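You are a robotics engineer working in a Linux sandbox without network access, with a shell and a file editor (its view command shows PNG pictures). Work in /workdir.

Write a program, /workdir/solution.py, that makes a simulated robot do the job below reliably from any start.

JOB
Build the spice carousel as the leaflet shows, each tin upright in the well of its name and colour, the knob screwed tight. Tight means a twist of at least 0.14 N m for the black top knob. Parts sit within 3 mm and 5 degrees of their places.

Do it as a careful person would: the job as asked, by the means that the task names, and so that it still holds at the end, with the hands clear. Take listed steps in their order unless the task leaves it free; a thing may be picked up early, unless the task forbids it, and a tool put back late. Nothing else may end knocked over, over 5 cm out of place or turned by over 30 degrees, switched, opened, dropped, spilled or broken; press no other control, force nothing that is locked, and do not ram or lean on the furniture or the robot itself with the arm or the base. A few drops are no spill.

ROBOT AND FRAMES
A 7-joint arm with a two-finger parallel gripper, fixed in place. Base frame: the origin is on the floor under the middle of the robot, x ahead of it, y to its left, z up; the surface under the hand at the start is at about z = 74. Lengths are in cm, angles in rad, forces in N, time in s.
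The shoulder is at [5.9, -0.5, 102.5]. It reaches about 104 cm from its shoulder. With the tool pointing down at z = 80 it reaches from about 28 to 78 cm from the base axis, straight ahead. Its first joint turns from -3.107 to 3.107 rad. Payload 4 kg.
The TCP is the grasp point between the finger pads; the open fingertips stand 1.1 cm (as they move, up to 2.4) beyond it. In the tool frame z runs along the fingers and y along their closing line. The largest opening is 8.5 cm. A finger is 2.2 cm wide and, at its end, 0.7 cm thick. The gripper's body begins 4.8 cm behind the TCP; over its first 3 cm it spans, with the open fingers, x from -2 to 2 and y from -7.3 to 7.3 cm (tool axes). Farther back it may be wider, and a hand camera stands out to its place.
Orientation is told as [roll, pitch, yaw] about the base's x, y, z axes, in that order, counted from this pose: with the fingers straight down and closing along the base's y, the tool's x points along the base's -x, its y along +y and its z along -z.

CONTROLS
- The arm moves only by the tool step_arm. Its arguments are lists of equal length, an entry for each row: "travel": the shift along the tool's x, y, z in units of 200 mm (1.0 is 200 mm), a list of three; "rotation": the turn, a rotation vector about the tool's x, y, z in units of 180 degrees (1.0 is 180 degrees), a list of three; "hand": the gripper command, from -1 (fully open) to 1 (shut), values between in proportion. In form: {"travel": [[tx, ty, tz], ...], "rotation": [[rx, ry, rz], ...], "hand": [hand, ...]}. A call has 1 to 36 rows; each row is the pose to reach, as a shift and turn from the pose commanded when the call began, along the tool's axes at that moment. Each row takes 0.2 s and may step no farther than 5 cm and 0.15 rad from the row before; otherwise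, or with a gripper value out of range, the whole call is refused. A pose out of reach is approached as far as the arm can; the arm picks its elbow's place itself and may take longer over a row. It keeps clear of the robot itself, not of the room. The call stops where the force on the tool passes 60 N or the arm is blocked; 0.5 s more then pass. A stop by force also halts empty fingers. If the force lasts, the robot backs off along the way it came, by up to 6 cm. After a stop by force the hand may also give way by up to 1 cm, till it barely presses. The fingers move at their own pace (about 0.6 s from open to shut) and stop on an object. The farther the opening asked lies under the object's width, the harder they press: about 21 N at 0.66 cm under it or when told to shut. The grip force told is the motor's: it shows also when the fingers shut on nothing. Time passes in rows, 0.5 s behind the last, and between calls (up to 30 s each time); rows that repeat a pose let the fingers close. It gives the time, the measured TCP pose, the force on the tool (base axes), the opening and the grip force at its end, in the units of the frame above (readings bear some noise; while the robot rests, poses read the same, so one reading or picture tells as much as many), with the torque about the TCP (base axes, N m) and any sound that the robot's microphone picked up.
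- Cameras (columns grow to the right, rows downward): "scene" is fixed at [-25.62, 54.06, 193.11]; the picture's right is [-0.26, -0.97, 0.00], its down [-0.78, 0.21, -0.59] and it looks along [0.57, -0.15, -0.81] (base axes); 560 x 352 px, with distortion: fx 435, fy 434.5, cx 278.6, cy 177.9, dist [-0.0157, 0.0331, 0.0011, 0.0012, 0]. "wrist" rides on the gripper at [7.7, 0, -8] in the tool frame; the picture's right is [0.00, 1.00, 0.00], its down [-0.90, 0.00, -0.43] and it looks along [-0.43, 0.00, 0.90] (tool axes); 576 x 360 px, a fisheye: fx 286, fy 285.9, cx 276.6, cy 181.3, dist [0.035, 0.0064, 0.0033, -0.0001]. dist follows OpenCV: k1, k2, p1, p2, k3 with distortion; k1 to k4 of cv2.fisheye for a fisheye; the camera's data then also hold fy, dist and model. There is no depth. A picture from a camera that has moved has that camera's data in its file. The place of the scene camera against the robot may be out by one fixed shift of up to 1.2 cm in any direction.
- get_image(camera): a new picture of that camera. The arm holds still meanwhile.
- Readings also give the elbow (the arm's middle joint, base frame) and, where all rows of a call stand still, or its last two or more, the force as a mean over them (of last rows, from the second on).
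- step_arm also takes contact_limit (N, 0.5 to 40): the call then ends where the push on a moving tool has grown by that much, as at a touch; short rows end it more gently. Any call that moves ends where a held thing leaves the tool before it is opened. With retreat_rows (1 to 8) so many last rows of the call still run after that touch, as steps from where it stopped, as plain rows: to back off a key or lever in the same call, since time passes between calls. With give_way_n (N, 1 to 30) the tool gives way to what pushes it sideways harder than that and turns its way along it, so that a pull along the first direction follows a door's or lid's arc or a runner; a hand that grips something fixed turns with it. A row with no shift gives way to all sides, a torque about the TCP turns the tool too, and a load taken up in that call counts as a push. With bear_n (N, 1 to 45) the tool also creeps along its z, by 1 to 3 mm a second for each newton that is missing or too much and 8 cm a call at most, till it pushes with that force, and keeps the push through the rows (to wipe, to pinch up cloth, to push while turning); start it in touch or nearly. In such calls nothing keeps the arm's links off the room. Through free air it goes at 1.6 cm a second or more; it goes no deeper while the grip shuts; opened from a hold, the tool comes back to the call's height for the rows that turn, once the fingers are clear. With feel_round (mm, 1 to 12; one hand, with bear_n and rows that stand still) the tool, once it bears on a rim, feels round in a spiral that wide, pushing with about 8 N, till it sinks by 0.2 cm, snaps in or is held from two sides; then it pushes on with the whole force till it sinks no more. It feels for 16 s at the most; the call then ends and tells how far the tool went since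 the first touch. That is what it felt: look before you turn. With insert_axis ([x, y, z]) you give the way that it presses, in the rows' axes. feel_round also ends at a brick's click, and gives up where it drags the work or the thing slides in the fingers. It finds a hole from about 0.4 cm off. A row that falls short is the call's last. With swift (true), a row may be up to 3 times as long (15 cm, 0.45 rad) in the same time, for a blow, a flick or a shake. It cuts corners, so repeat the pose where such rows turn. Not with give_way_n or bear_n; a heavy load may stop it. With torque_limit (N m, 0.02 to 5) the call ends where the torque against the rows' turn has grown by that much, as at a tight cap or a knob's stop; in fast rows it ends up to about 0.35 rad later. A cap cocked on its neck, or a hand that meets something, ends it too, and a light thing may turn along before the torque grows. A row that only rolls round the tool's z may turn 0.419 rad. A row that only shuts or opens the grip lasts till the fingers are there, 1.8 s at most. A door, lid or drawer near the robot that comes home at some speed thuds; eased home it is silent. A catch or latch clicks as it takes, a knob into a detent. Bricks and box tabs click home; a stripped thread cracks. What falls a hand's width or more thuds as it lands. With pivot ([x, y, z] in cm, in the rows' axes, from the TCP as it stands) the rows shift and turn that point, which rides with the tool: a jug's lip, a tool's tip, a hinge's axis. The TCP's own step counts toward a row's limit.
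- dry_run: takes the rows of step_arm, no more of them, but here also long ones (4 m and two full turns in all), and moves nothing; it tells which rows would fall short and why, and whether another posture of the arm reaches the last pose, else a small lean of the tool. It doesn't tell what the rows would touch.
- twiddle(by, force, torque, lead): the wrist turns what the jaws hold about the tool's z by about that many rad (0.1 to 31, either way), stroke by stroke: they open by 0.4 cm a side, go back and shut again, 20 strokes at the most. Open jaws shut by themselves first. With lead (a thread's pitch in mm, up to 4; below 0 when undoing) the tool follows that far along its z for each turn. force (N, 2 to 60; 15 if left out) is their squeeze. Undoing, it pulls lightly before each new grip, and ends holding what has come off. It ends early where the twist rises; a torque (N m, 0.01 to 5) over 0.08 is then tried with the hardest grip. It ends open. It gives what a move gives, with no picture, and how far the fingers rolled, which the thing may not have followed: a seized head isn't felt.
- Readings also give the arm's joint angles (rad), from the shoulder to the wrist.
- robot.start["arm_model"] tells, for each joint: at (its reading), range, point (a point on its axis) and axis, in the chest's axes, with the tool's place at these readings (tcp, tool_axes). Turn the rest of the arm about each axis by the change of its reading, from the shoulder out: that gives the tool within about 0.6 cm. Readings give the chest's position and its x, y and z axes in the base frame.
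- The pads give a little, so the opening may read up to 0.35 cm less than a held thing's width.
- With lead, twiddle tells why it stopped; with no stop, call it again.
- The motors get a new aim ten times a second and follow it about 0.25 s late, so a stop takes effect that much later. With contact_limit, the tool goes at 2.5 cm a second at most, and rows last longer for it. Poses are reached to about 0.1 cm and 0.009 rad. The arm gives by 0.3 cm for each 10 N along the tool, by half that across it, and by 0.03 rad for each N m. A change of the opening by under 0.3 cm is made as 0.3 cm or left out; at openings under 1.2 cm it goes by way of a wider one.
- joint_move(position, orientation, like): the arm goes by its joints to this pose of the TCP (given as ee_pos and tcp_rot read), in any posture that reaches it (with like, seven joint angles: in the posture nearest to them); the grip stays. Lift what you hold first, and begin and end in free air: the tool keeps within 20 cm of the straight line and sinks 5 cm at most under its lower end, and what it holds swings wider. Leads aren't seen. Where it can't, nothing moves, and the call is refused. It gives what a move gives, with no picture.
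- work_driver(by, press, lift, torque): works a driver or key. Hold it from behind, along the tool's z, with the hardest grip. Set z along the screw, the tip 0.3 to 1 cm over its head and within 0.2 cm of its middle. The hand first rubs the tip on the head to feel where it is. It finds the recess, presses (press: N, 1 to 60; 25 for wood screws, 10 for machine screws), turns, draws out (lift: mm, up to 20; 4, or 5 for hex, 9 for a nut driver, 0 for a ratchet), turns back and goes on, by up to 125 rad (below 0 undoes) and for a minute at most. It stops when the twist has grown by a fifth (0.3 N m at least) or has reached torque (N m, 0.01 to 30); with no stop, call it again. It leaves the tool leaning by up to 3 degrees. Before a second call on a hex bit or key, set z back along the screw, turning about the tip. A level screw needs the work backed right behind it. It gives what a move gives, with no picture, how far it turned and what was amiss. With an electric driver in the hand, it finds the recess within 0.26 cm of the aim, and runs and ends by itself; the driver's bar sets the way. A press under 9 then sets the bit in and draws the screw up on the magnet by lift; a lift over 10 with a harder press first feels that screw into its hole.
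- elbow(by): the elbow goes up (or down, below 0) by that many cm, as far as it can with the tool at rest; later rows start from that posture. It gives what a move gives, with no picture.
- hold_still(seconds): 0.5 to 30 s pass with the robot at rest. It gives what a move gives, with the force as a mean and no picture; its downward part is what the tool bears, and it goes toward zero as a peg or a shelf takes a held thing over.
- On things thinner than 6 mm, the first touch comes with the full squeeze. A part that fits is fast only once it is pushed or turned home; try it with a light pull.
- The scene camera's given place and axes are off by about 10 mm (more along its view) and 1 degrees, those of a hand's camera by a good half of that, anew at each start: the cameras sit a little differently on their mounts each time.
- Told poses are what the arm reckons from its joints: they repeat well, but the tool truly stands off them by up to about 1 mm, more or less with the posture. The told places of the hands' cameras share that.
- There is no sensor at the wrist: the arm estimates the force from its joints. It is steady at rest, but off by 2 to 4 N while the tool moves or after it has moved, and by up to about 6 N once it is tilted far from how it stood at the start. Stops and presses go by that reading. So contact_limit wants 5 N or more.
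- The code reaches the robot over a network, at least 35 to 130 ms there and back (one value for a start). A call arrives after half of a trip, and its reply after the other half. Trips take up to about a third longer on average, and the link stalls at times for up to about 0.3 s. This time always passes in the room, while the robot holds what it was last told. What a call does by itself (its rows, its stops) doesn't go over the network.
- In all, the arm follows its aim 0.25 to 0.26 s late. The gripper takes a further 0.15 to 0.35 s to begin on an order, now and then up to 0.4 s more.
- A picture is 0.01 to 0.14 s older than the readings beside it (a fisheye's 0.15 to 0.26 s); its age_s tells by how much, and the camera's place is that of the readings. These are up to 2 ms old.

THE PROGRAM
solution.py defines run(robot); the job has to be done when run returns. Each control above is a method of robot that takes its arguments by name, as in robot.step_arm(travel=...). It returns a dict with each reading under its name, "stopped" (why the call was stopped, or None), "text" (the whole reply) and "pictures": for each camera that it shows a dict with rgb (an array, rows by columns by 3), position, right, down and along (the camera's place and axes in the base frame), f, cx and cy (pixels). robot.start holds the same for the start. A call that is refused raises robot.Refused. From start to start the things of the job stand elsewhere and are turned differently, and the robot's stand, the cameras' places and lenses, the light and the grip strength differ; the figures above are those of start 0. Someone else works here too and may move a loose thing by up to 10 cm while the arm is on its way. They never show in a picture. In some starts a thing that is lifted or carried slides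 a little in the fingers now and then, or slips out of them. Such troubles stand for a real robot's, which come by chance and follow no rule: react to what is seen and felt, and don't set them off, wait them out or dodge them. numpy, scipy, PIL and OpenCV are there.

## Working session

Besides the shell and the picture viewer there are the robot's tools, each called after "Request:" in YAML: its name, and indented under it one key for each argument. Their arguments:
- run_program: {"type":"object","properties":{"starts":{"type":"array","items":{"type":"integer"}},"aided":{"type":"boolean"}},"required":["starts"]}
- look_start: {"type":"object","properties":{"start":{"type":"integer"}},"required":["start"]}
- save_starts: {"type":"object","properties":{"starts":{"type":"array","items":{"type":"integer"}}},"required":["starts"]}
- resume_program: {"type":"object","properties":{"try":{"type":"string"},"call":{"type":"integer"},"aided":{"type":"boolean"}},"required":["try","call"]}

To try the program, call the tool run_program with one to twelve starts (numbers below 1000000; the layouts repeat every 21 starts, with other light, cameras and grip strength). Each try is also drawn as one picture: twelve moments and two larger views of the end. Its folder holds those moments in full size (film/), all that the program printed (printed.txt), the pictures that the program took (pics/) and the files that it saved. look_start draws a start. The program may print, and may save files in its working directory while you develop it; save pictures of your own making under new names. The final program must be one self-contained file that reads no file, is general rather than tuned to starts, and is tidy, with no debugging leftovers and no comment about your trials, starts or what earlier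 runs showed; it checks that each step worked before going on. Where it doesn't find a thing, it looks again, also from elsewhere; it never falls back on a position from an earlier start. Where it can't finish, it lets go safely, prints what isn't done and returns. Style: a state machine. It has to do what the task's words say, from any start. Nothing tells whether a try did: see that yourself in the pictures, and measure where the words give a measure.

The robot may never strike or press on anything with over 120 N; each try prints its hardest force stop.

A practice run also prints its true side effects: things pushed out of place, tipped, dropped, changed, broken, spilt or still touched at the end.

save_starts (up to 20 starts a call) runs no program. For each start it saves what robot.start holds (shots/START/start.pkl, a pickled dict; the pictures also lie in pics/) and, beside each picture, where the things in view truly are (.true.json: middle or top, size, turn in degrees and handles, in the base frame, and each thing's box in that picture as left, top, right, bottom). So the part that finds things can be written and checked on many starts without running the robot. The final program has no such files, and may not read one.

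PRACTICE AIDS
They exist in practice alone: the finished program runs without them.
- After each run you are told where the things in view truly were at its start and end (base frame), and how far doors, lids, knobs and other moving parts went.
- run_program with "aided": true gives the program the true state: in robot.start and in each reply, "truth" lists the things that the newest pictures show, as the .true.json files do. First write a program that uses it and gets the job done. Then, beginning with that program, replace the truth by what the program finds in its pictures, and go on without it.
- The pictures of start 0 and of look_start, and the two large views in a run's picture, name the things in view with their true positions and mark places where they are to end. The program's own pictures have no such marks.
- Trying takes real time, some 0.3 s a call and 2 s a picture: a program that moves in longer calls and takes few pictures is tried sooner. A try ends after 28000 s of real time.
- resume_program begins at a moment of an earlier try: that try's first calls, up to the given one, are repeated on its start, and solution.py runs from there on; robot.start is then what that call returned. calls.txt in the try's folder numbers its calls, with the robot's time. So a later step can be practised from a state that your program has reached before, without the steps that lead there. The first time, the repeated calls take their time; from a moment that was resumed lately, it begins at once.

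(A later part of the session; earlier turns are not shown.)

```bash
cd /workdir; cat src/c_pic.py src/d_find.py
```

```text
# ---------------------------------------------------------------- pictures


def hand_boxes(opening):
    """The hand as boxes in tool axes, mirrored in y: lower and upper corners."""
    inner, tip = opening / 2, fingertip(opening)
    return np.array([
        [[-1.1, inner, tip - 3.8], [1.1, inner + 0.75, tip]],               # pad
        [[-0.8, inner, tip - 3.8], [0.8, inner + 1.3, tip - 0.8]],          # finger
        [[-1.9, max(inner - 1, 1.2), -4.8], [1.9, inner + 1.6, tip - 3.7]],  # inner link
        [[-1.5, inner, -4.8], [1.5, inner + 3.3, tip - 3.7]],               # outer link
        [[-1.5, 0, -9.0], [1.5, 5.7 + 0.19 * opening, -4.8]],
        [[-2.0, 0, -10.3], [2.0, 4.2, -4.8]],                               # palm
        [[-3.0, 0, -10.3], [3.0, 3.3, -8.3]],
        [[-5.3, 0, -12.2], [-2.9, 1.6, -8.3]],                              # block on the back
        [[3.5, 0, -13.0], [7.0, 0.9, -10.0]],                               # bracket
        [[6.3, 0, -11.8], [9.4, 1.3, -8.3]],                                # camera
        [[3.0, 0, -18.0], [7.7, 4.8, -13.7]],                               # housing on the wrist
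    ])


class Picture:
    """A picture of the wrist camera. mount corrects the camera's told place and axes."""

    def __init__(self, data, mount):
        self.rgb = cv2.GaussianBlur(data["rgb"].astype(np.float32), (0, 0), 0.6)
        self.focal = np.array([data["f"], data["fy"]])
        self.middle = np.array([data["cx"], data["cy"]])
        self.distortion = np.array(data["dist"], float)
        self.told_place = np.array(data["position"], float)
        self.told_axes = Rotation.from_matrix(
            np.array([data["right"], data["down"], data["along"]]).T).as_matrix()
        self.remount(mount)
        rows, columns = np.indices(self.rgb.shape[:2])
        in_lens = np.hypot(columns - self.middle[0], rows - self.middle[1]) < 315
        self.veil = np.where(in_lens, 0, np.inf).astype(np.float32)    # what lies lower is hidden

    def remount(self, mount):
        self.place = self.told_place + self.told_axes @ mount[:3]
        self.axes = self.told_axes @ Rotation.from_rotvec(mount[3:]).as_matrix()

    def hide(self, points):
        """Leaves out of account what lies behind a convex body, but not its own top."""
        hull = cv2.convexHull(self.pixels(points).astype(np.int32))
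        shadow = cv2.fillConvexPoly(np.zeros_like(self.veil), hull, points[:, 2].max() - 0.6)
        self.veil = np.maximum(self.veil, shadow)

    def without(self, bodies):
        """A copy in which these bodies hide what is behind them as well."""
        other = copy(self)
        for points in bodies:
            other.hide(points)
        return other

    def hide_fingers(self, opening):
        s, c = np.sin(CAMERA_TILT), np.cos(CAMERA_TILT)
        tool = self.told_axes @ np.array([[0, -c, -s], [1, 0, 0], [0, -s, c]]).T
        tcp = self.told_place - tool @ CAMERA_PLACE
        shares = np.indices((4, 4, 4)).reshape(3, -1).T / 3
        for low, high in hand_boxes(opening)[:6]:
            for side in (1, -1):
                points = (low - 0.1 + (high - low + 0.2) * shares) * [1, side, 1]
                self.hide(tcp + points @ tool.T)

    def pixels(self, points):
        local = (points - self.place) @ self.axes
        off_axis = np.hypot(local[..., 0], local[..., 1]) + 1e-9
        angle = np.arctan2(off_axis, local[..., 2])
        bent = angle * np.polyval(np.append(self.distortion[::-1], 1), np.minimum(angle, 1.6) ** 2)
        return local[..., :2] * (bent / off_axis)[..., None] * self.focal + self.middle

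    def colours(self, points):
        """The colours at a 2-D array of points, and whether each point is in plain sight."""
        where = self.pixels(points).astype(np.float32)
        rgb = cv2.remap(self.rgb, where, None, cv2.INTER_CUBIC, borderMode=cv2.BORDER_REPLICATE)
        veil = cv2.remap(self.veil, where, None, cv2.INTER_NEAREST, borderValue=np.inf)
        return rgb, points[..., 2] > veil

    def pixel_size(self, point):
        return np.linalg.norm(point - self.place) / self.focal[0]

    def edge_rays(self, circle, span):
        """Rays, in the camera's axes, through the strongest edge within span of a circle.
        Also gives the number of places at which an edge was due."""
        turns = np.linspace(0, 2 * np.pi, int(24 + 12 * circle.radius), endpoint=False)
        outward, sight = heading(turns) @ circle.axes.T, self.place - circle.centre
        over = sight @ circle.axes[:, 2]
        outward = outward[circle.side * (outward @ sight - circle.radius) / over > -0.02]
        if len(outward) < 4:
            return np.zeros((0, 3)), 0
        step = self.pixel_size(circle.centre) / 2
        count = int(span / step) + 3
        radii = circle.radius + step * np.arange(-count, count + 1)
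        rgb, seen = self.colours(circle.centre + outward[:, None] * radii[None, :, None])
        slope = np.linalg.norm(rgb[:, 2:] - rgb[:, :-2], axis=2)
        peak = slope[:, 1:-1].argmax(1) + 1
        before, top, after = (slope[np.arange(len(peak)), peak + k] for k in (-1, 0, 1))
        found = seen.all(1) & (top > 5) & (top > before) & (top > after)
        shift = 0.5 * (after - before) / np.maximum(2 * top - before - after, 1e-6)
        points = circle.centre + outward * (radii[peak + 1] + shift * step)[:, None]
        return (points[found] - self.place) @ self.axes, int(seen.all(1).sum())

    def misses(self, rays, circle):
        """By how many pixels the rays pass outside the circle."""
        rays, eye = rays @ self.axes.T @ circle.axes, (self.place - circle.centre) @ circle.axes
        off = eye[:2] - rays[:, :2] * (eye[2] / rays[:, 2:])
        return (np.hypot(*off.T) - circle.radius) / self.pixel_size(circle.centre)


@dataclass
class Circle:
    centre: np.ndarray
    radius: float
    side: int
    axes: np.ndarray = field(default_factory=lambda: np.eye(3))


def well_centres(x, y, spin, z):
    return np.array([x, y, z]) + WELL_CIRCLE * heading(spin - np.arange(6) * np.pi / 3)


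def foot_outline(pose):
    return [Circle(at_height(pose, FOOT_TOP), FOOT_RADIUS, FAR_SIDE)]


def part_outline(kind, base, axes=np.eye(3)):
    """The edges of a part. A turntable's first well lies along the first of the axes."""
    def circle(radius, height, side, offset=np.zeros(3)):
        return Circle(base + axes @ (offset + height * UP), radius, side, axes)

    wells = well_centres(0, 0, 0, 0) if kind == "turntable" else ()
    return ([circle(*edge) for edge in SHAPES[kind].edges]
            + [circle(WELL_RADIUS, PLATE_HEIGHT, NEAR_SIDE, well) for well in wells]
            + [circle(WELL_RADIUS - 0.06, WELL_FLOOR, FAR_SIDE, well) for well in wells])


def turntable_outline(pose, base=TABLE):
    return part_outline("turntable", at_height(pose, base), about_z(pose[2]))


@dataclass
class Fit:
    pose: np.ndarray
    agreeing: int       # edges found on the outline
    due: int            # edges that should have shown

    @property
    def share(self):
        return self.agreeing / max(self.due, 15)


def fit_outline(pictures, outline, start, spans=(0.35, 0.15), firmness=1.0):
    """Moves outline(pose) onto the edges in the pictures; firmness holds it to the start."""
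    fit = Fit(np.array(start, float), 0, 0)
    for span in spans:
        edges = [(picture, k, *picture.edge_rays(circle, span))
                 for picture in pictures for k, circle in enumerate(outline(fit.pose))]
        due = sum(edge[3] for edge in edges)
        if sum(len(edge[2]) for edge in edges) < 8:
            return Fit(np.array(start, float), 0, due)

        def misses(trial):
            circles = outline(trial)
            return np.concatenate([(trial - start) * firmness] + [
                picture.misses(rays, circles[k]) for picture, k, rays, _ in edges if len(rays)])

        best = least_squares(misses, fit.pose, loss="cauchy", f_scale=0.6, max_nfev=25)
        fit = Fit(best.x, int(np.sum(np.abs(best.fun[len(start):]) < 1)), due)
    return fit


def best_fit(pictures, outline, starts, **options):
    """The best fit from several starts; the first of them is given a slight lead."""
    fits = [fit_outline(pictures, outline, np.array(start, float), **options) for start in starts]
    return max(fits, key=lambda fit: fit.share + 0.06 * (fit is fits[0]))


def starts_round(pose, slack):
    """A pose of x, y and a turn, and four others beside it."""
    return [pose, *(pose + slack * heading(np.arange(4) * np.pi / 2))]


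def steepness(picture, point):
    sight = picture.place - point
    return sight[..., 2] / np.linalg.norm(sight, axis=-1)


def steepest(pictures, point, count):
    return sorted(pictures, key=lambda picture: -steepness(picture, point))[:count]


class Plan:
    """A level grid round a point, onto which pictures are laid."""

    def __init__(self, centre, half, pitch):
        self.pitch = pitch
        ticks = pitch * np.arange(-int(half / pitch), int(half / pitch) + 1)
        self.xy = np.stack(np.meshgrid(centre[0] + ticks, centre[1] + ticks, indexing="ij"), -1)

    def at(self, z):
        return np.dstack([self.xy, np.full(self.xy.shape[:2], z)])

    def lay(self, picture, z):
        return picture.colours(self.at(z))

    def roundness(self, picture, z, radius):
        """For each cell: how well edges run round it at this radius (up to 1), how much shows."""
        rgb, seen = self.lay(picture, z)
        rgb = cv2.GaussianBlur(np.log(np.maximum(rgb, 0) + 25), (0, 0), 0.8)
        dx, dy = np.gradient(rgb, axis=(0, 1))
        energy = (dx * dx + dy * dy).sum(2) + 0.025 ** 2
        grain = [(dx * dx - dy * dy).sum(2) / energy * seen, 2 * (dx * dy).sum(2) / energy * seen]
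        size = int(radius / self.pitch) + 3
        i, j = np.mgrid[-size:size + 1, -size:size + 1]
        band = np.exp(-0.5 * (np.hypot(i, j) - radius / self.pitch) ** 2 / 0.7 ** 2)
        band /= band.sum()
        twice = 2 * np.arctan2(j, i)

        def sweep(image, kernel):
            return cv2.filter2D(image.astype(np.float32), -1, kernel, borderType=cv2.BORDER_CONSTANT)

        score = sweep(grain[0], band * np.cos(twice)) + sweep(grain[1], band * np.sin(twice))
        return score, sweep(seen, band)

    def agreed(self, pictures, z, rate):
        """The mean of a rating over several views, in which near and steep ones count most."""
        total, weights = 0, 0.02
        for picture in pictures:
            score, showing = rate(picture)
            steep = steepness(picture, self.at(z))
            weight = ((showing > 0.75) & (steep > 0.35)) * (
                steep ** 3 * 35 / (picture.place[2] - z)) ** 2
            total, weights = total + weight * score / np.maximum(showing, 0.75), weights + weight
        return total / weights

    def peaks(self, score, least, spacing):
        """Local maxima of a score, the best first, as (xy, score)."""
        highest = ndimage.maximum_filter(score, 2 * int(spacing / self.pitch) + 1)
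        cells = np.argwhere((score == highest) & (score > least))
        return sorted(((self.xy[i, j], float(score[i, j])) for i, j in cells), key=lambda p: -p[1])


# ---------------------------------------------------------------- finding things


def patch(picture, centre, inner, outer):
    """The median colour of a level ring-shaped patch, or None if much of it is hidden."""
    outward = heading(np.linspace(0, 2 * np.pi, 24, endpoint=False))
    rgb, seen = picture.colours(centre + outward * np.linspace(inner, outer, 4)[:, None, None])
    return np.median(rgb[seen], axis=0) if seen.mean() > 0.6 else None


def tint(rgb):
    """Red and blue against green, and brightness, all as logarithms."""
    red, green, blue = np.moveaxis(np.log(np.maximum(rgb, 0) + 12), -1, 0)
    return np.stack([red - green, blue - green, (red + green + blue) / 3], -1)


def find_foot(picture, near, within):
    """The middle of the marble foot: the roundest pale grey disc of its size."""
    plan = Plan(near, within + 10, 0.2)
    score, _ = plan.roundness(picture, FOOT_TOP, FOOT_RADIUS)
    for xy, _ in plan.peaks(score, 0.6, 4):
        colour = patch(picture, at_height(xy, FOOT_TOP), 2, 7)
        if colour is not None and colour.min() > 0.62 * colour.max() and colour.max() > 70:
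            return xy if apart(xy, near) < within else None
    return None


def find_well_patterns(picture, near, within, base=TABLE, filled=False):
    """Poses, the best first, at which six wells and a rim show. The spin is open to 60 degrees."""
    plan = Plan(near, within + 10, 0.15)
    heights = [1.2] + [WELL_FLOOR + SHAPES["tin"].height] * filled
    wells = np.max([plan.roundness(picture, base + z, WELL_RADIUS)[0] for z in heights], axis=0)
    wells = ndimage.maximum_filter(wells, 2)
    rim, _ = plan.roundness(picture, base + PLATE_HEIGHT, PLATE_RADIUS)
    spins = np.radians(np.arange(0, 60, 2))
    scores = np.array([sum(np.roll(wells, -np.round(step[:2] / plan.pitch).astype(int), (0, 1))
                           for step in well_centres(0, 0, spin, 0)) for spin in spins])
    best = (scores.max(0) + 2 * rim) / 8
    poses = []
    for xy, _ in plan.peaks(best, 0.3, 8):
        i, j = np.round((xy - plan.xy[0, 0]) / plan.pitch).astype(int)
        if apart(xy, near) < within:
            poses.append(np.append(xy, spins[scores[:, i, j].argmax()]))
    return poses


def calibrate(pictures, foot, turntables):
    """The camera's mount, the foot's place, four corrections of radii and the turntables' poses,
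    from views of different yaw; also by how many pixels these miss the edges."""
    def outlines(values):
        circles = foot_outline(values[6:8])
        for pose in values[12:].reshape(-1, 3):
            circles += turntable_outline(pose)
        for k, circle in enumerate(circles):
            circle.radius += values[8 if k == 0 else 9 if circle.radius > 8 else
                                    10 if circle.side == NEAR_SIDE else 11]
        return circles

    def remount(values):
        for picture in pictures:
            picture.remount(values[:6])
        return values[:6] / [1, 1, 1, 0.02, 0.02, 0.02]

    values = np.concatenate([np.zeros(6), foot, np.zeros(4), *turntables])
    landmarks = []
    for picture in pictures:
        picture.remount(values[:6])
        sightings = [(6, FOOT_TOP, find_foot(picture, foot, 4))]
        for k, pose in enumerate(turntables):
            sightings += [(12 + 3 * k, TABLE + PLATE_HEIGHT, found)
                          for found in find_well_patterns(picture, pose, 4)[:1]]
        landmarks += [(picture, k, z, picture.pixels(at_height(xy, z)))
                      for k, z, xy in sightings if xy is not None]

    def landmark_misses(trial):
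        prior = remount(trial)
        return np.concatenate([prior, (trial - values)[6:] * 0.01] + [
            picture.pixels(at_height(trial[k:], z)) - pixel for picture, k, z, pixel in landmarks])

    values = least_squares(landmark_misses, values, loss="soft_l1").x
    for span in (0.45, 0.25, 0.15):
        remount(values)
        edges = [(picture, k, picture.edge_rays(circle, span)[0])
                 for picture in pictures for k, circle in enumerate(outlines(values))]

        def edge_misses(trial):
            prior, circles = remount(trial), outlines(trial)
            return np.concatenate([prior, trial[8:12] * 20] + [
                picture.misses(rays, circles[k]) for picture, k, rays in edges if len(rays)])

        fit = least_squares(edge_misses, values, loss="cauchy", f_scale=0.6, x_scale="jac",
                            max_nfev=12)
        values = fit.x
    remount(values)
    return values, np.median(np.abs(fit.fun))


def bench_tint(picture, xy, inner=3.5, outer=9.0):
    """The tint of the wood round a place, or None if too little of it shows."""
    outward = heading(np.linspace(0, 2 * np.pi, 32, endpoint=False))
    rgb, seen = picture.colours(at_height(xy, TABLE)
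                                + outward * np.linspace(inner, outer, 8)[:, None, None])
    tints = tint(rgb[seen])
    wood = tints[(np.abs(tints[:, 0] - 0.33) < 0.28) & (np.abs(tints[:, 1] + 0.5) < 0.4)]
    return np.median(wood, axis=0) if len(wood) > 20 else None


def face_tint(pictures, centre, face, bench=(3.5, 9.0)):
    """The tint of a level face against the bench, from the three steepest views of it."""
    tints = []
    for picture in steepest(pictures, centre, 6):
        colour, wood = patch(picture, centre, *face), bench_tint(picture, centre, *bench)
        if colour is not None and wood is not None and (
                not tints or steepness(picture, centre) > 0.8):
            tints.append(tint(colour) - wood)
    return np.median(tints[:3], axis=0) if tints else np.full(3, 9.0)


def tint_gap(seen, name, brightness=0.6):
    return float(np.linalg.norm((seen - TINTS[name]) * [1, 1, brightness]))


def match_wells(pictures, pose, name, base=TABLE):
    """How ill a turntable's colours suit this name, and its spin counted to its first well.
    A well shows its colour on its floor or on the lid of its tin."""
    tints = [[face_tint(pictures, centre + z * UP, (0.6, 1.3), (9, 16)) for z in (0, 5.5)]
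             for centre in well_centres(*pose, base + WELL_FLOOR)]
    gap, first = min((np.mean([min(1, *(tint_gap(seen, spice, 0.2) for seen in tints[first + k - 6]))
                               for k, spice in enumerate(WELLS[name])]), first) for first in range(6))
    return gap, wrap(pose[2] - first * np.pi / 3)


def round_edges(pictures, centre, radius, within):
    """Places round a point, at its height, where the views agree on a circle: (xy, roundness)."""
    plan = Plan(centre, within + radius + 1, 0.125)
    score = plan.agreed(pictures, centre[2], lambda view: plan.roundness(view, centre[2], radius))
    return [peak for peak in plan.peaks(score, 0.35, 1.5) if apart(peak[0], centre) < within]


def find_leaflet(pictures, foot, along):
    """The middle and the direction of the leaflet's lower edge: paper behind it, wood in front."""
    plan = Plan(foot, 70, 0.5)
    total, weights = np.zeros(plan.xy.shape[:2]), 1e-3
    for picture in pictures:
        rgb, seen = plan.lay(picture, TABLE)
        wood = bench_tint(picture, foot, 9, 25)
        if wood is not None:
            pale = (tint(rgb) - wood) @ [1, -1, 0] < -0.25
            weight = seen * steepness(picture, plan.at(TABLE)) ** 6
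            total, weights = total + weight * pale, weights + weight
    paper = (total / weights).astype(np.float32)
    offsets = Plan((0, 0), LEAFLET_WIDTH / 2 + 6, plan.pitch).xy
    best = (0.0, None, None)
    for angle in along + np.radians(np.arange(-40, 41, 2)):
        u, v = np.moveaxis(offsets @ about_z(angle)[:2, :2], -1, 0)
        beside = np.abs(u) - LEAFLET_WIDTH / 2
        behind, before = np.abs(v - 1.5) < 1.2, np.abs(v + 1.5) < 1.2
        sheet, wood = behind & (beside < 0), before & (beside < 0)
        ends = behind & (np.abs(beside - 3) < 2)
        kernel = sheet / sheet.sum() - wood / wood.sum() - 0.3 * ends / ends.sum()
        score = cv2.filter2D(paper, -1, kernel, borderType=cv2.BORDER_CONSTANT)
        u, v = np.moveaxis((plan.xy - foot[:2]) @ about_z(angle)[:2, :2], -1, 0)
        score[(np.abs(u) > 30) | (v < 8) | (v > 50)] = 0
        cell = np.unravel_index(score.argmax(), score.shape)
        if score[cell] > best[0]:
            best = (float(score[cell]), plan.xy[cell], angle)
    return best
```

```bash
cd /workdir; cat src/e_bench.py src/f_plan.py
```

```text
# ---------------------------------------------------------------- what stands where

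BENCH_REACH = 66.0      # how far from the foot parts are looked for


def cylinder(radius, height):
    """Points all over the top and the side of a cylinder that stands on the origin."""
    rings = ([(radius, z) for z in np.linspace(0, height, int(height / 1.5) + 2)]
             + [(r, height) for r in np.arange(radius - 1.2, 0, -1.2)])
    return np.vstack([z * UP + r * heading(np.linspace(0, 2 * np.pi, int(8 + 8 * r)))
                      for r, z in rings])


@dataclass(eq=False)
class Part:
    name: str
    place: np.ndarray = None    # the middle of its base; None while that is not known
    axes: np.ndarray = field(default_factory=lambda: np.eye(3))     # z runs from base to top
    fitted: bool = False

    @property
    def kind(self):
        return KINDS[self.name]

    @property
    def shape(self):
        return SHAPES[self.kind]

    @property
    def width(self):
        return PLATE_RADIUS if self.kind == "turntable" else self.shape.radius

    @property
    def spin(self):
        return bearing(self.axes[:, 0])

    @property
    def upright(self):
        return self.axes[2, 2] > 0.99

    @property
    def middle(self):
        return self.place + self.axes[:, 2] * self.shape.height / 2

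    @property
    def lowest(self):
        axis = self.axes[:, 2]
        return self.middle[2] - self.width * np.hypot(*axis[:2]) - self.shape.height * abs(axis[2]) / 2

    def moved(self, shift):
        """A copy, shifted by x and y and turned about the vertical."""
        return replace(self, place=self.place + at_height(shift, 0), axes=about_z(shift[2]) @ self.axes)

    def outline(self):
        return part_outline(self.kind, self.place, self.axes)

    def bodies(self, margin=0.0):
        """Points on the cylinders that make up the part."""
        sizes = [(self.shape.radius, self.shape.height)]
        sizes += [(PLATE_RADIUS, PLATE_HEIGHT)] * (self.kind == "turntable")
        return [self.place + cylinder(radius + margin, height) @ self.axes.T for radius, height in sizes]

    def distance(self, points):
        """How far points lie outside the cylinder that holds the whole part."""
        local = (points - self.middle) @ self.axes
        return np.hypot(np.maximum(np.hypot(local[..., 0], local[..., 1]) - self.width, 0),
                        np.maximum(np.abs(local[..., 2]) - self.shape.height / 2, 0))


class Bench:
    """All that is known of the parts and of what is in the hand's way."""

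    def __init__(self):
        self.parts = {name: Part(name) for name in KINDS}
        self.foot = None
        self.along = None       # the bench's long direction, from the pale turntable to the dark
        self.leaflet = np.zeros((0, 3))
        self.spread = None      # the area over which the parts lay at first

    def known(self, without=None):
        """The parts whose places are known, but for the one of this name."""
        return [part for part in self.parts.values() if part.place is not None and part.name != without]

    def set_leaflet(self, middle, along):
        self.along = along
        across, rise = (g.ravel() for g in np.meshgrid(np.linspace(-0.5, 0.5, 30),
                                                       np.linspace(0, 1, 20)))
        face = np.stack([across * (LEAFLET_WIDTH + 1), rise * LEAFLET_SETBACK - 0.5,
                         rise * LEAFLET_HEIGHT], -1)
        sides = [face[np.abs(across) == 0.5] * [1, 1, share] for share in np.linspace(0, 0.9, 10)]
        self.leaflet = np.vstack([face, *sides]) @ about_z(along).T + at_height(middle, TABLE)

    def bodies(self, without=None):
        return [self.foot + cylinder(FOOT_RADIUS + 0.1, FOOT_TOP - TABLE),
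                *(body for part in self.known(without) for body in part.bodies())]

    def solid(self, without=None):
        """Points on everything that the hand has to keep clear of."""
        post = self.foot + cylinder(POST_RADIUS, POST_TOP - TABLE)
        return np.vstack([self.leaflet, post, *self.bodies(without)])

    def free_radius(self, xy, without=None):
        """How far it is from a place on the bench to the nearest thing."""
        gaps = [part.distance(at_height(xy, part.middle[2])) for part in self.known(without)]
        low = self.leaflet[self.leaflet[:, 2] < TABLE + 8]
        return min(apart(xy, self.foot) - FOOT_RADIUS, *gaps, np.hypot(*(low[:, :2] - xy[:2]).T).min())

    # ---- the carousel

    def goal(self, part):
        """The part as it is to end."""
        place = at_height(self.foot, SEATS.get(part.name, 0))
        for name, spices in WELLS.items():
            if part.name in spices:
                wells = well_centres(*self.foot[:2], self.parts[name].spin, SEATS[name] + WELL_FLOOR)
                place = wells[spices.index(part.name)]
        return replace(part, place=place, axes=np.eye(3), fitted=True)

    def top_tier(self):
        """The uppermost turntable on the post, if any, and the tins that stand in it."""
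        table = next((self.parts[name] for name in ("dark", "pale") if self.parts[name].fitted), None)
        return table, [self.parts[name] for name in (WELLS[table.name] if table else ())
                       if self.parts[name].fitted]

    def carousel_pose(self):
        """The place of the post, and the spin of the top tier."""
        table, _ = self.top_tier()
        return np.array([*self.foot[:2], table.spin if table else 0.0])

    def move_carousel(self, pose):
        self.foot = at_height(pose, TABLE)
        table, _ = self.top_tier()
        if table:
            table.axes = about_z(pose[2])
        for part in self.parts.values():
            if part.fitted:
                part.place = self.goal(part).place

    def fit_carousel(self, pictures):
        """Fits the carousel's pose to the edges of the foot, or of the top tier and its tins."""
        table, tins = self.top_tier()
        pose = self.carousel_pose()
        if table is None:
            return best_fit(pictures, foot_outline, starts_round(pose, 0.5))

        def outline(trial):
            wells = dict(zip(WELLS[table.name], well_centres(*trial, table.place[2] + WELL_FLOOR)))
            return (turntable_outline(trial, table.place[2])
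                    + [part_outline("tin", wells[tin.name])[0] for tin in tins])

        fitted = [body for part in self.known() if part.fitted and part.place[2] > table.place[2]
                  for body in part.bodies(0.2)]
        pictures = [picture.without(fitted) for picture in pictures]
        fit = best_fit(pictures, outline, [pose, pose + 0.1 * UP, pose - 0.1 * UP])
        return fit if fit.share > 0.5 else best_fit(pictures, outline, starts_round(fit.pose, 0.5))

    # ---- finding things again

    def find_turntable(self, pictures, name, near, within):
        """The pose of this turntable, with its base at the height of near, or None."""
        views = steepest(pictures, near, 3)
        for pose in find_well_patterns(views[0], near, within, near[2], self.parts[name].fitted):
            gap, spin = match_wells(views, pose, name, near[2])
            if gap < 0.4:
                return np.array([*pose[:2], spin])
        return None

    def locate_carousel(self, pictures):
        table, _ = self.top_tier()
        if table:
            pose = self.find_turntable(pictures, table.name, table.place, 13)
        else:
            pose = find_foot(steepest(pictures, self.foot, 1)[0], self.foot, 13)
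        if pose is None:
            raise Trouble("the carousel is not in sight")
        self.move_carousel(pose)
        self.move_carousel(self.fit_carousel(steepest(pictures, self.foot, 3)).pose)
        for tin in self.top_tier()[1]:
            lid, floor = (max([0] + [score for _, score in round_edges(pictures, tin.place + z * UP, 2, 0.6)])
                          for z in (tin.shape.height, 0.5))
            if floor > lid + 0.15:
                tin.place, tin.fitted = None, False

    def locate_turntable(self, pictures, table, dropped):
        """Finds a loose turntable on the bench or, if it was dropped, on the post."""
        places = [(self.goal(table).place, 1)] * dropped + [(self.foot, BENCH_REACH)]
        places[-1:-1] = [(table.place, 13)] * (table.place is not None)
        table.place = None
        for near, within in places:
            pose = self.find_turntable(pictures, table.name, near, within)
            if pose is not None and (near[2] > TABLE or apart(pose, self.foot) > FOOT_RADIUS):
                table.place, table.axes = at_height(pose, near[2]), about_z(pose[2])
                table.fitted = near[2] > TABLE
                return

    def floors(self, part):
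        """Level places besides the bench on which a dropped part may stand: middle and radius."""
        top, _ = self.top_tier()
        tables = [table for table in self.known() if table.kind == "turntable" and not table.fitted]
        floors = [(table.place + z * UP, PLATE_RADIUS) for table in tables + [top] * bool(top)
                  for z in (WELL_FLOOR, PLATE_HEIGHT)]
        floors += [(at_height(self.foot, FOOT_TOP), FOOT_RADIUS)] * (not top)
        return floors + [(self.goal(part).place, 0.5)] * (part.kind != "tin")

    def standing(self, pictures, part, floor, within):
        """Sightings of parts like this one that stand on a floor: (part, sureness, tint)."""
        shape = part.shape
        radius, height, _ = shape.edges[0]
        return [(Part(part.name, at_height(xy, floor[2])), roundness,
                 face_tint(pictures, at_height(xy, floor[2] + shape.height), shape.face))
                for xy, roundness in round_edges(pictures, floor + height * UP, radius, within)[:40]]

    def vacant(self, part):
        """Whether no known thing takes up the room that this part would need."""
        if part.lowest < TABLE + 0.5:
            return self.free_radius(part.middle) > part.shape.radius - 0.5
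        return all(other.distance(part.middle) > part.shape.radius - 0.5 for other in self.known()
                   if other.kind != "turntable" and other.middle[2] > part.lowest)

    def assign(self, parts, sightings):
        """Gives each of these parts of one kind the sighting that suits it best, if any does."""
        costs = np.zeros((len(parts), len(sightings) + len(parts)))
        for column, (seen, sureness, colour) in enumerate(sightings):
            gaps = [tint_gap(colour, part.name, 0.3 if seen.kind == "sleeve" else 0.6) for part in parts]
            costs[:, column] = np.maximum(gaps, 0.1) - sureness + 0.3
        for part, column in zip(parts, linear_sum_assignment(costs)[1]):
            seen = sightings[column][0] if column < len(sightings) else Part(part.name)
            part.place, part.axes = seen.place, seen.axes

    def locate(self, pictures, dropped=None):
        """Finds the small loose parts: where they were, or else anywhere that they may be."""
        loose = [part for part in self.parts.values() if not part.fitted and part.kind != "turntable"]
        for part in loose:
            if part.place is not None:
                self.assign([part], self.standing(pictures, part, part.place, 1.0) * int(part.upright))
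        for kind in SHAPES:
            lost = [part for part in loose if part.kind == kind and part.place is None]
            if not lost:
                continue
            views = [picture.without(self.bodies()) for picture in pictures]
            floors = [(self.foot, BENCH_REACH)] + (self.floors(dropped) if dropped else [])
            sightings = [sighting for floor in floors for sighting in self.standing(views, lost[0], *floor)]
            self.assign(lost, [sighting for sighting in sightings if self.vacant(sighting[0])])
        if dropped in loose and dropped.place is not None:
            dropped.fitted = np.linalg.norm(dropped.place - self.goal(dropped).place) < 0.5

# ---------------------------------------------------------------- planning moves

HOVER = 8.0             # the hand comes down on a part from this height, and lifts it as far
PLAY, SLACK = 1.4, 0.8  # by which the jaws open wider than the part to take it, and to let it go
BODY_RADIUS, BODY_START, WRIST_RADIUS = 3.8, 10.2, 5.0
BOX_MARGINS = np.array([0.0, 0.0, 0.2, 0.2, 0.2, 0.2, 0.2, 0.3, 0.4, 0.4, 0.6])
AMPLE, SCANT = 0.35, 0.1        # room beyond those margins
CARRYING_TILT = 0.3
JOINT_LEVERS = np.array([50, 40, 20, 30, 15, 15, 8])    # about how far the hand goes for each rad

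# Leans of the hand against a part, the best first: to reach far, to let the post pass by the palm,
# to stand a fallen part up, and to lay it down another way.
REACHING = np.radians([0, 10, 20, 30, 40, 50, 60])
THREADING = np.radians([0, 30, 35, 50, 55, -35, -40])
RIGHTING = np.radians([60, 50, 70, 40, 20])
LAYING = np.radians([90, 110, 130, 140, 150])


@dataclass
class Hold:
    """How a part sits in the hand: its base and its axes, both in tool axes."""
    base: np.ndarray
    axes: np.ndarray

    @classmethod
    def touching(cls, shape, lean, height, behind, aside=0.0):
        """The pads touch at a height on the part, so far behind their ends and off their middle."""
        axes = hand_axes(0, lean).T
        contact = np.array([aside, 0.0, fingertip(2 * shape.radius) - behind])
        return cls(contact - height * axes[:, 2], axes)

    @classmethod
    def standing(cls, shape, lean):
        """The part's axis passes through the pads, on their middle line where that can be."""
        s, c = abs(np.sin(lean)), np.cos(lean)
        rise = shape.contact - shape.tips
        behind = max((rise - PAD_HALF_WIDTH * s) / c, 0.35 if s < 0.7 else 0.7)
        aside = ((rise - behind * c) / s - PAD_HALF_WIDTH) * np.sign(lean) if lean else 0.0
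        return cls.touching(shape, lean, shape.contact, behind, aside)

    @classmethod
    def fallen(cls, shape, lean):
        return cls.touching(shape, lean, 0.72 * shape.height, 0.45 * shape.radius)

    def hand_on(self, part, rise=0.0):
        """The pose of the hand that holds the part like this, or of one that is so much higher."""
        axes = part.axes @ self.axes.T
        return part.place - axes @ self.base + rise * UP, axes

    def held(self, part, position, axes):
        """The part as it is in a hand at this pose."""
        return replace(part, place=position + axes @ self.base, axes=axes @ self.axes)


@dataclass
class Way:
    """How the hand comes straight down on a place, from a posture rise above it."""
    axes: np.ndarray
    above: np.ndarray
    rise: float
    room: float

    @property
    def merit(self):
        strain = abs(self.above[4]) + abs(self.above[6]) + 4 * max(0.6 - abs(self.above[5]), 0)
        return min(self.room, 0.8) + 0.2 * min(self.room, 2.0) - 0.08 * strain


@dataclass
class Errand:
    """A plan to take a part and to leave it as target shows: fitted, or on the bench."""
    part: Part
    target: Part
    hold: Hold
    take: Way
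    leave: Way


class Pilot:
    """Chooses poses and paths that keep the arm clear of the things on the bench."""

    def __init__(self, arm, bench):
        self.arm, self.bench = arm, bench

    def room(self, q, opening, points, pose=None):
        """The least distance from hand and forearm to the points and to the bench top."""
        position, axes, elbow = self.arm.pose_at(q)
        position, axes = pose or (position, axes)
        body, wrist = (position - back * axes[:, 2] for back in (BODY_START, self.arm.hand_length))
        boxes, upward = hand_boxes(opening), axes[2] * [1, -np.sign(axes[2, 1]), 1]
        heights = position[2] + (boxes * upward).min(1).sum(1) - TABLE - BOX_MARGINS
        rooms = [3 * heights[:2].min(), heights[2:].min(), body[2] - TABLE - BODY_RADIUS,
                 wrist[2] - TABLE - WRIST_RADIUS,
                 off_segment(points, wrist + 6 * axes[:, 2], wrist).min() - WRIST_RADIUS - 0.5,
                 off_segment(points, wrist, elbow).min() - WRIST_RADIUS - 1.5]
        local = (points - position) @ axes
        local[:, 1] = np.abs(local[:, 1])
        local = local[(np.abs(local - [2, 0, -11]) < [11, 11, 17]).all(1)]
        off_body = np.hypot(np.maximum(np.hypot(local[:, 0], local[:, 1]) - BODY_RADIUS, 0),
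                            np.maximum(local[:, 2] + BODY_START, 0)) - 0.3
        outside = np.maximum(np.maximum(boxes[:, 0] - local[:, None], local[:, None] - boxes[:, 1]), 0)
        off_boxes = np.linalg.norm(outside, axis=2) - BOX_MARGINS
        return min(*rooms, off_body.min(initial=3), off_boxes.min(initial=3))

    # ---- errands

    def ways(self, part, hold, least):
        """The ways to take or leave the part where it is, with at least so much room."""
        rise, opening = HOVER, 2 * part.shape.radius + (SLACK if part.fitted else PLAY)
        if part.fitted:
            rise = 7.2 if part.kind == "tin" else POST_TOP + 2.0 - part.place[2]
        points, ways = self.bench.solid(without=part.name), []
        for yaw in np.radians(np.arange(-180, 180, 7.5)):
            position, axes = hold.hand_on(replace(part, axes=part.axes @ about_z(yaw)))
            if axes[2, 2] > -0.3 or abs(axes[2, 1]) > 0.4:
                continue
            for side in (1, -1) if axes[2, 2] > -0.999 else (1,):
                line = [self.arm.posture(position + z * UP, axes, side) for z in (0, rise / 2, rise)]
                if all(q is not None for q in line) and np.abs(np.diff(line, axis=0)).max() < 0.55:
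                    room = self.room(line[0], opening, points, (position, axes))
                    ways += [Way(axes, line[-1], rise, room)] * int(room > least)
        return ways

    def errands(self, part, targets, holds, least):
        """Plans to take the part with one of these holds and to leave it as one of the targets."""
        for hold in holds:
            takes = self.ways(part, hold, least)
            for target in targets if takes else ():
                pairs = sorted(product(takes, self.ways(target, hold, least)), key=lambda pair: (
                    0.05 * np.abs(pair[0].above - pair[1].above).sum() - pair[0].merit - pair[1].merit))
                for take, leave in pairs[:3] + pairs[3::len(pairs) // 5 + 1]:
                    grip = replace(hold, axes=take.axes.T @ part.axes)
                    if self.route(take.above, leave.above, 2 * part.shape.radius, (part, grip)):
                        yield Errand(part, replace(target, axes=leave.axes @ grip.axes), grip, take, leave)

    def free_places(self, part):
        """The part as it would stand at open places within easy reach, the best first."""
        bench = self.bench
        cells = Plan(bench.foot, 60, 2.0).xy.reshape(-1, 2)
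        inside = [bench.spread.find_simplex(cells + step) >= 0 for step in product((-2, 2), repeat=2)]
        reach = np.hypot(*(cells - self.arm.shoulder[:2]).T)
        rated = [(bench.free_radius(xy, part.name) - part.width, xy)
                 for xy in cells[np.all(inside, axis=0) & (np.abs(reach - 52) < 16)]
                 if apart(xy, part.place) > 3]
        rated.sort(key=lambda r: 0.05 * apart(r[1], part.place) - min(r[0], 6))
        places = []
        for gap, xy in rated:
            if gap > 1.5 and all(apart(xy, other) > 5 for other in places):
                places.append(at_height(xy, TABLE))
        return [Part(part.name, place) for place in places[:12]]

    def fitting_errands(self, part, least):
        """Plans to fit the part, or else to bring it a step nearer to that."""
        shape, goal = part.shape, self.bench.goal(part)
        leans = {"tin": REACHING[:4], "knob": REACHING[:1]}.get(part.kind, THREADING)
        holds = [Hold.standing(shape, lean) for lean in leans]
        if part.upright:
            yield from self.errands(part, [goal], holds, least)
        final = next((hold for hold in holds if self.ways(goal, hold, least)), None)
        places = [place for place in self.free_places(part) if final and self.ways(place, final, AMPLE)]
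        if part.upright:
            yield from self.errands(part, places, [Hold.standing(shape, a) for a in REACHING], least)
        else:
            righting = [Hold.fallen(shape, lean) for lean in RIGHTING]
            yield from self.errands(part, places, righting, least)
            lying = [Part(part.name, place.place + shape.radius * UP - shape.height / 2 * heading(a),
                          about_z(a) @ about_y(np.pi / 2))
                     for place in places[:4] for a in np.arange(8) * np.pi / 4]
            lying = [target for target in lying if self.ways(target, righting[0], AMPLE)]
            yield from self.errands(part, lying, [Hold.fallen(shape, a) for a in LAYING], least)

    def clearing_errands(self, part, least):
        """Plans to move a neighbour away from the part, the nearest first."""
        def gap(other):
            return part.distance(at_height(other.middle, part.middle[2])) - other.width

        for other in sorted(self.bench.known(without=part.name), key=gap):
            if other.upright and not other.fitted and gap(other) < 8:
                places = [place for place in self.free_places(other) if gap(place) > 8]
                holds = [Hold.standing(other.shape, lean) for lean in REACHING]
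                yield from self.errands(other, places, holds, least)

    def errand(self, parts):
        """The simplest roomy plan for the first of these parts that has one, or None."""
        return next((errand for plans in (self.fitting_errands, self.clearing_errands)
                     for part in parts for least in (AMPLE, SCANT)
                     for errand in plans(part, least)), None)

    # ---- paths

    def viewpoint(self, target, height, turn=0.0):
        """A posture from which the camera sees a place from as nearly straight above as can be."""
        azimuth = self.arm.azimuth(target)
        for back in sorted(np.arange(-30, 61, 3), key=abs):
            slant = np.arctan2(back, height) * np.cos(turn)
            axes = hand_axes(azimuth + turn, CAMERA_TILT + slant - (0.3 if turn else 0.1))
            eye = at_height(target, TABLE + height) - back * heading(azimuth)
            position = eye - axes @ CAMERA_PLACE
            q = self.arm.posture(position, axes)
            if q is not None and abs(q[4]) < 2 and apart(position, self.arm.shoulder) > 28:
                return q
        raise Trouble("no view of a place on the bench")

    def raised(self, q, height):
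        """The posture with the TCP at this height or more, the hand turned alike where it can be."""
        position, axes, _ = self.arm.pose_at(q)
        if position[2] > height - 1:
            return q
        for inward in (0, 3, 6, 10):
            point = at_height(position, height) - inward * heading(self.arm.azimuth(position))
            lifted = self.arm.posture(point, axes, np.sign(q[5]))
            if lifted is not None and np.abs(lifted - q).max() < 1:
                return lifted
        return q - np.eye(7)[1] * (height - position[2]) / apart(position, self.arm.shoulder)

    def clearance(self, q, opening, points, load):
        """The room that arm and load leave in a posture; none if the load is tilted much."""
        position, axes, _ = self.arm.pose_at(q)
        room = min(self.room(q, opening, points), position[2] - TABLE - 4)
        if not load:
            return room
        part, hold = load
        held = hold.held(part, position, axes)
        if part.upright and held.axes[2, 2] < np.cos(CARRYING_TILT):
            return -9.0
        return min(room, held.distance(points).min(), held.lowest - TABLE)

    def route(self, start, end, opening, load=None):
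        """The postures of the lowest path through free air, or None."""
        points, verdicts = self.bench.solid(without=load and load[0].name), {}
        ends = [(self.arm.pose_at(q)[0], max(self.clearance(q, opening, points, load), 0.2))
                for q in (start, end)]

        def roomy(q):
            position = self.arm.pose_at(q)[0]
            needed = min(2.0, *(room + 0.1 * np.linalg.norm(position - at) for at, room in ends))
            return self.clearance(q, opening, points, load) > needed - 0.3

        def clear(a, b):
            if (*a, *b) not in verdicts:
                shares = np.linspace(0, 1, int(np.abs(b - a) @ JOINT_LEVERS / 2) + 2)[1:]
                verdicts[(*a, *b)] = all(roomy(a + (b - a) * share)
                                         for first in range(5) for share in shares[first::5])
            return verdicts[(*a, *b)]

        for height in np.arange(min(at[2] for at, _ in ends), TABLE + 55, 3.0):
            first, last = self.raised(start, height), self.raised(end, height)
            for path in ([start, last, end], [start, first, end], [start, first, last, end]):
                legs = [(a, b) for a, b in zip(path, path[1:]) if a is not b]
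                if all(clear(*leg) for leg in legs):
                    return [b for _, b in legs]
        return None

    def travel(self, q, pose=None, load=None):
        """Goes to a posture through free air; load is the part in the hand, with its hold."""
        path = self.route(self.arm.joints, q, self.arm.opening, load)
        if not path:
            raise Trouble("no free path")
        for via in path:
            if self.arm.swing(via, pose if via is q else None):
                raise Trouble(f"stopped on the way: {self.arm.reading['stopped']}")
```

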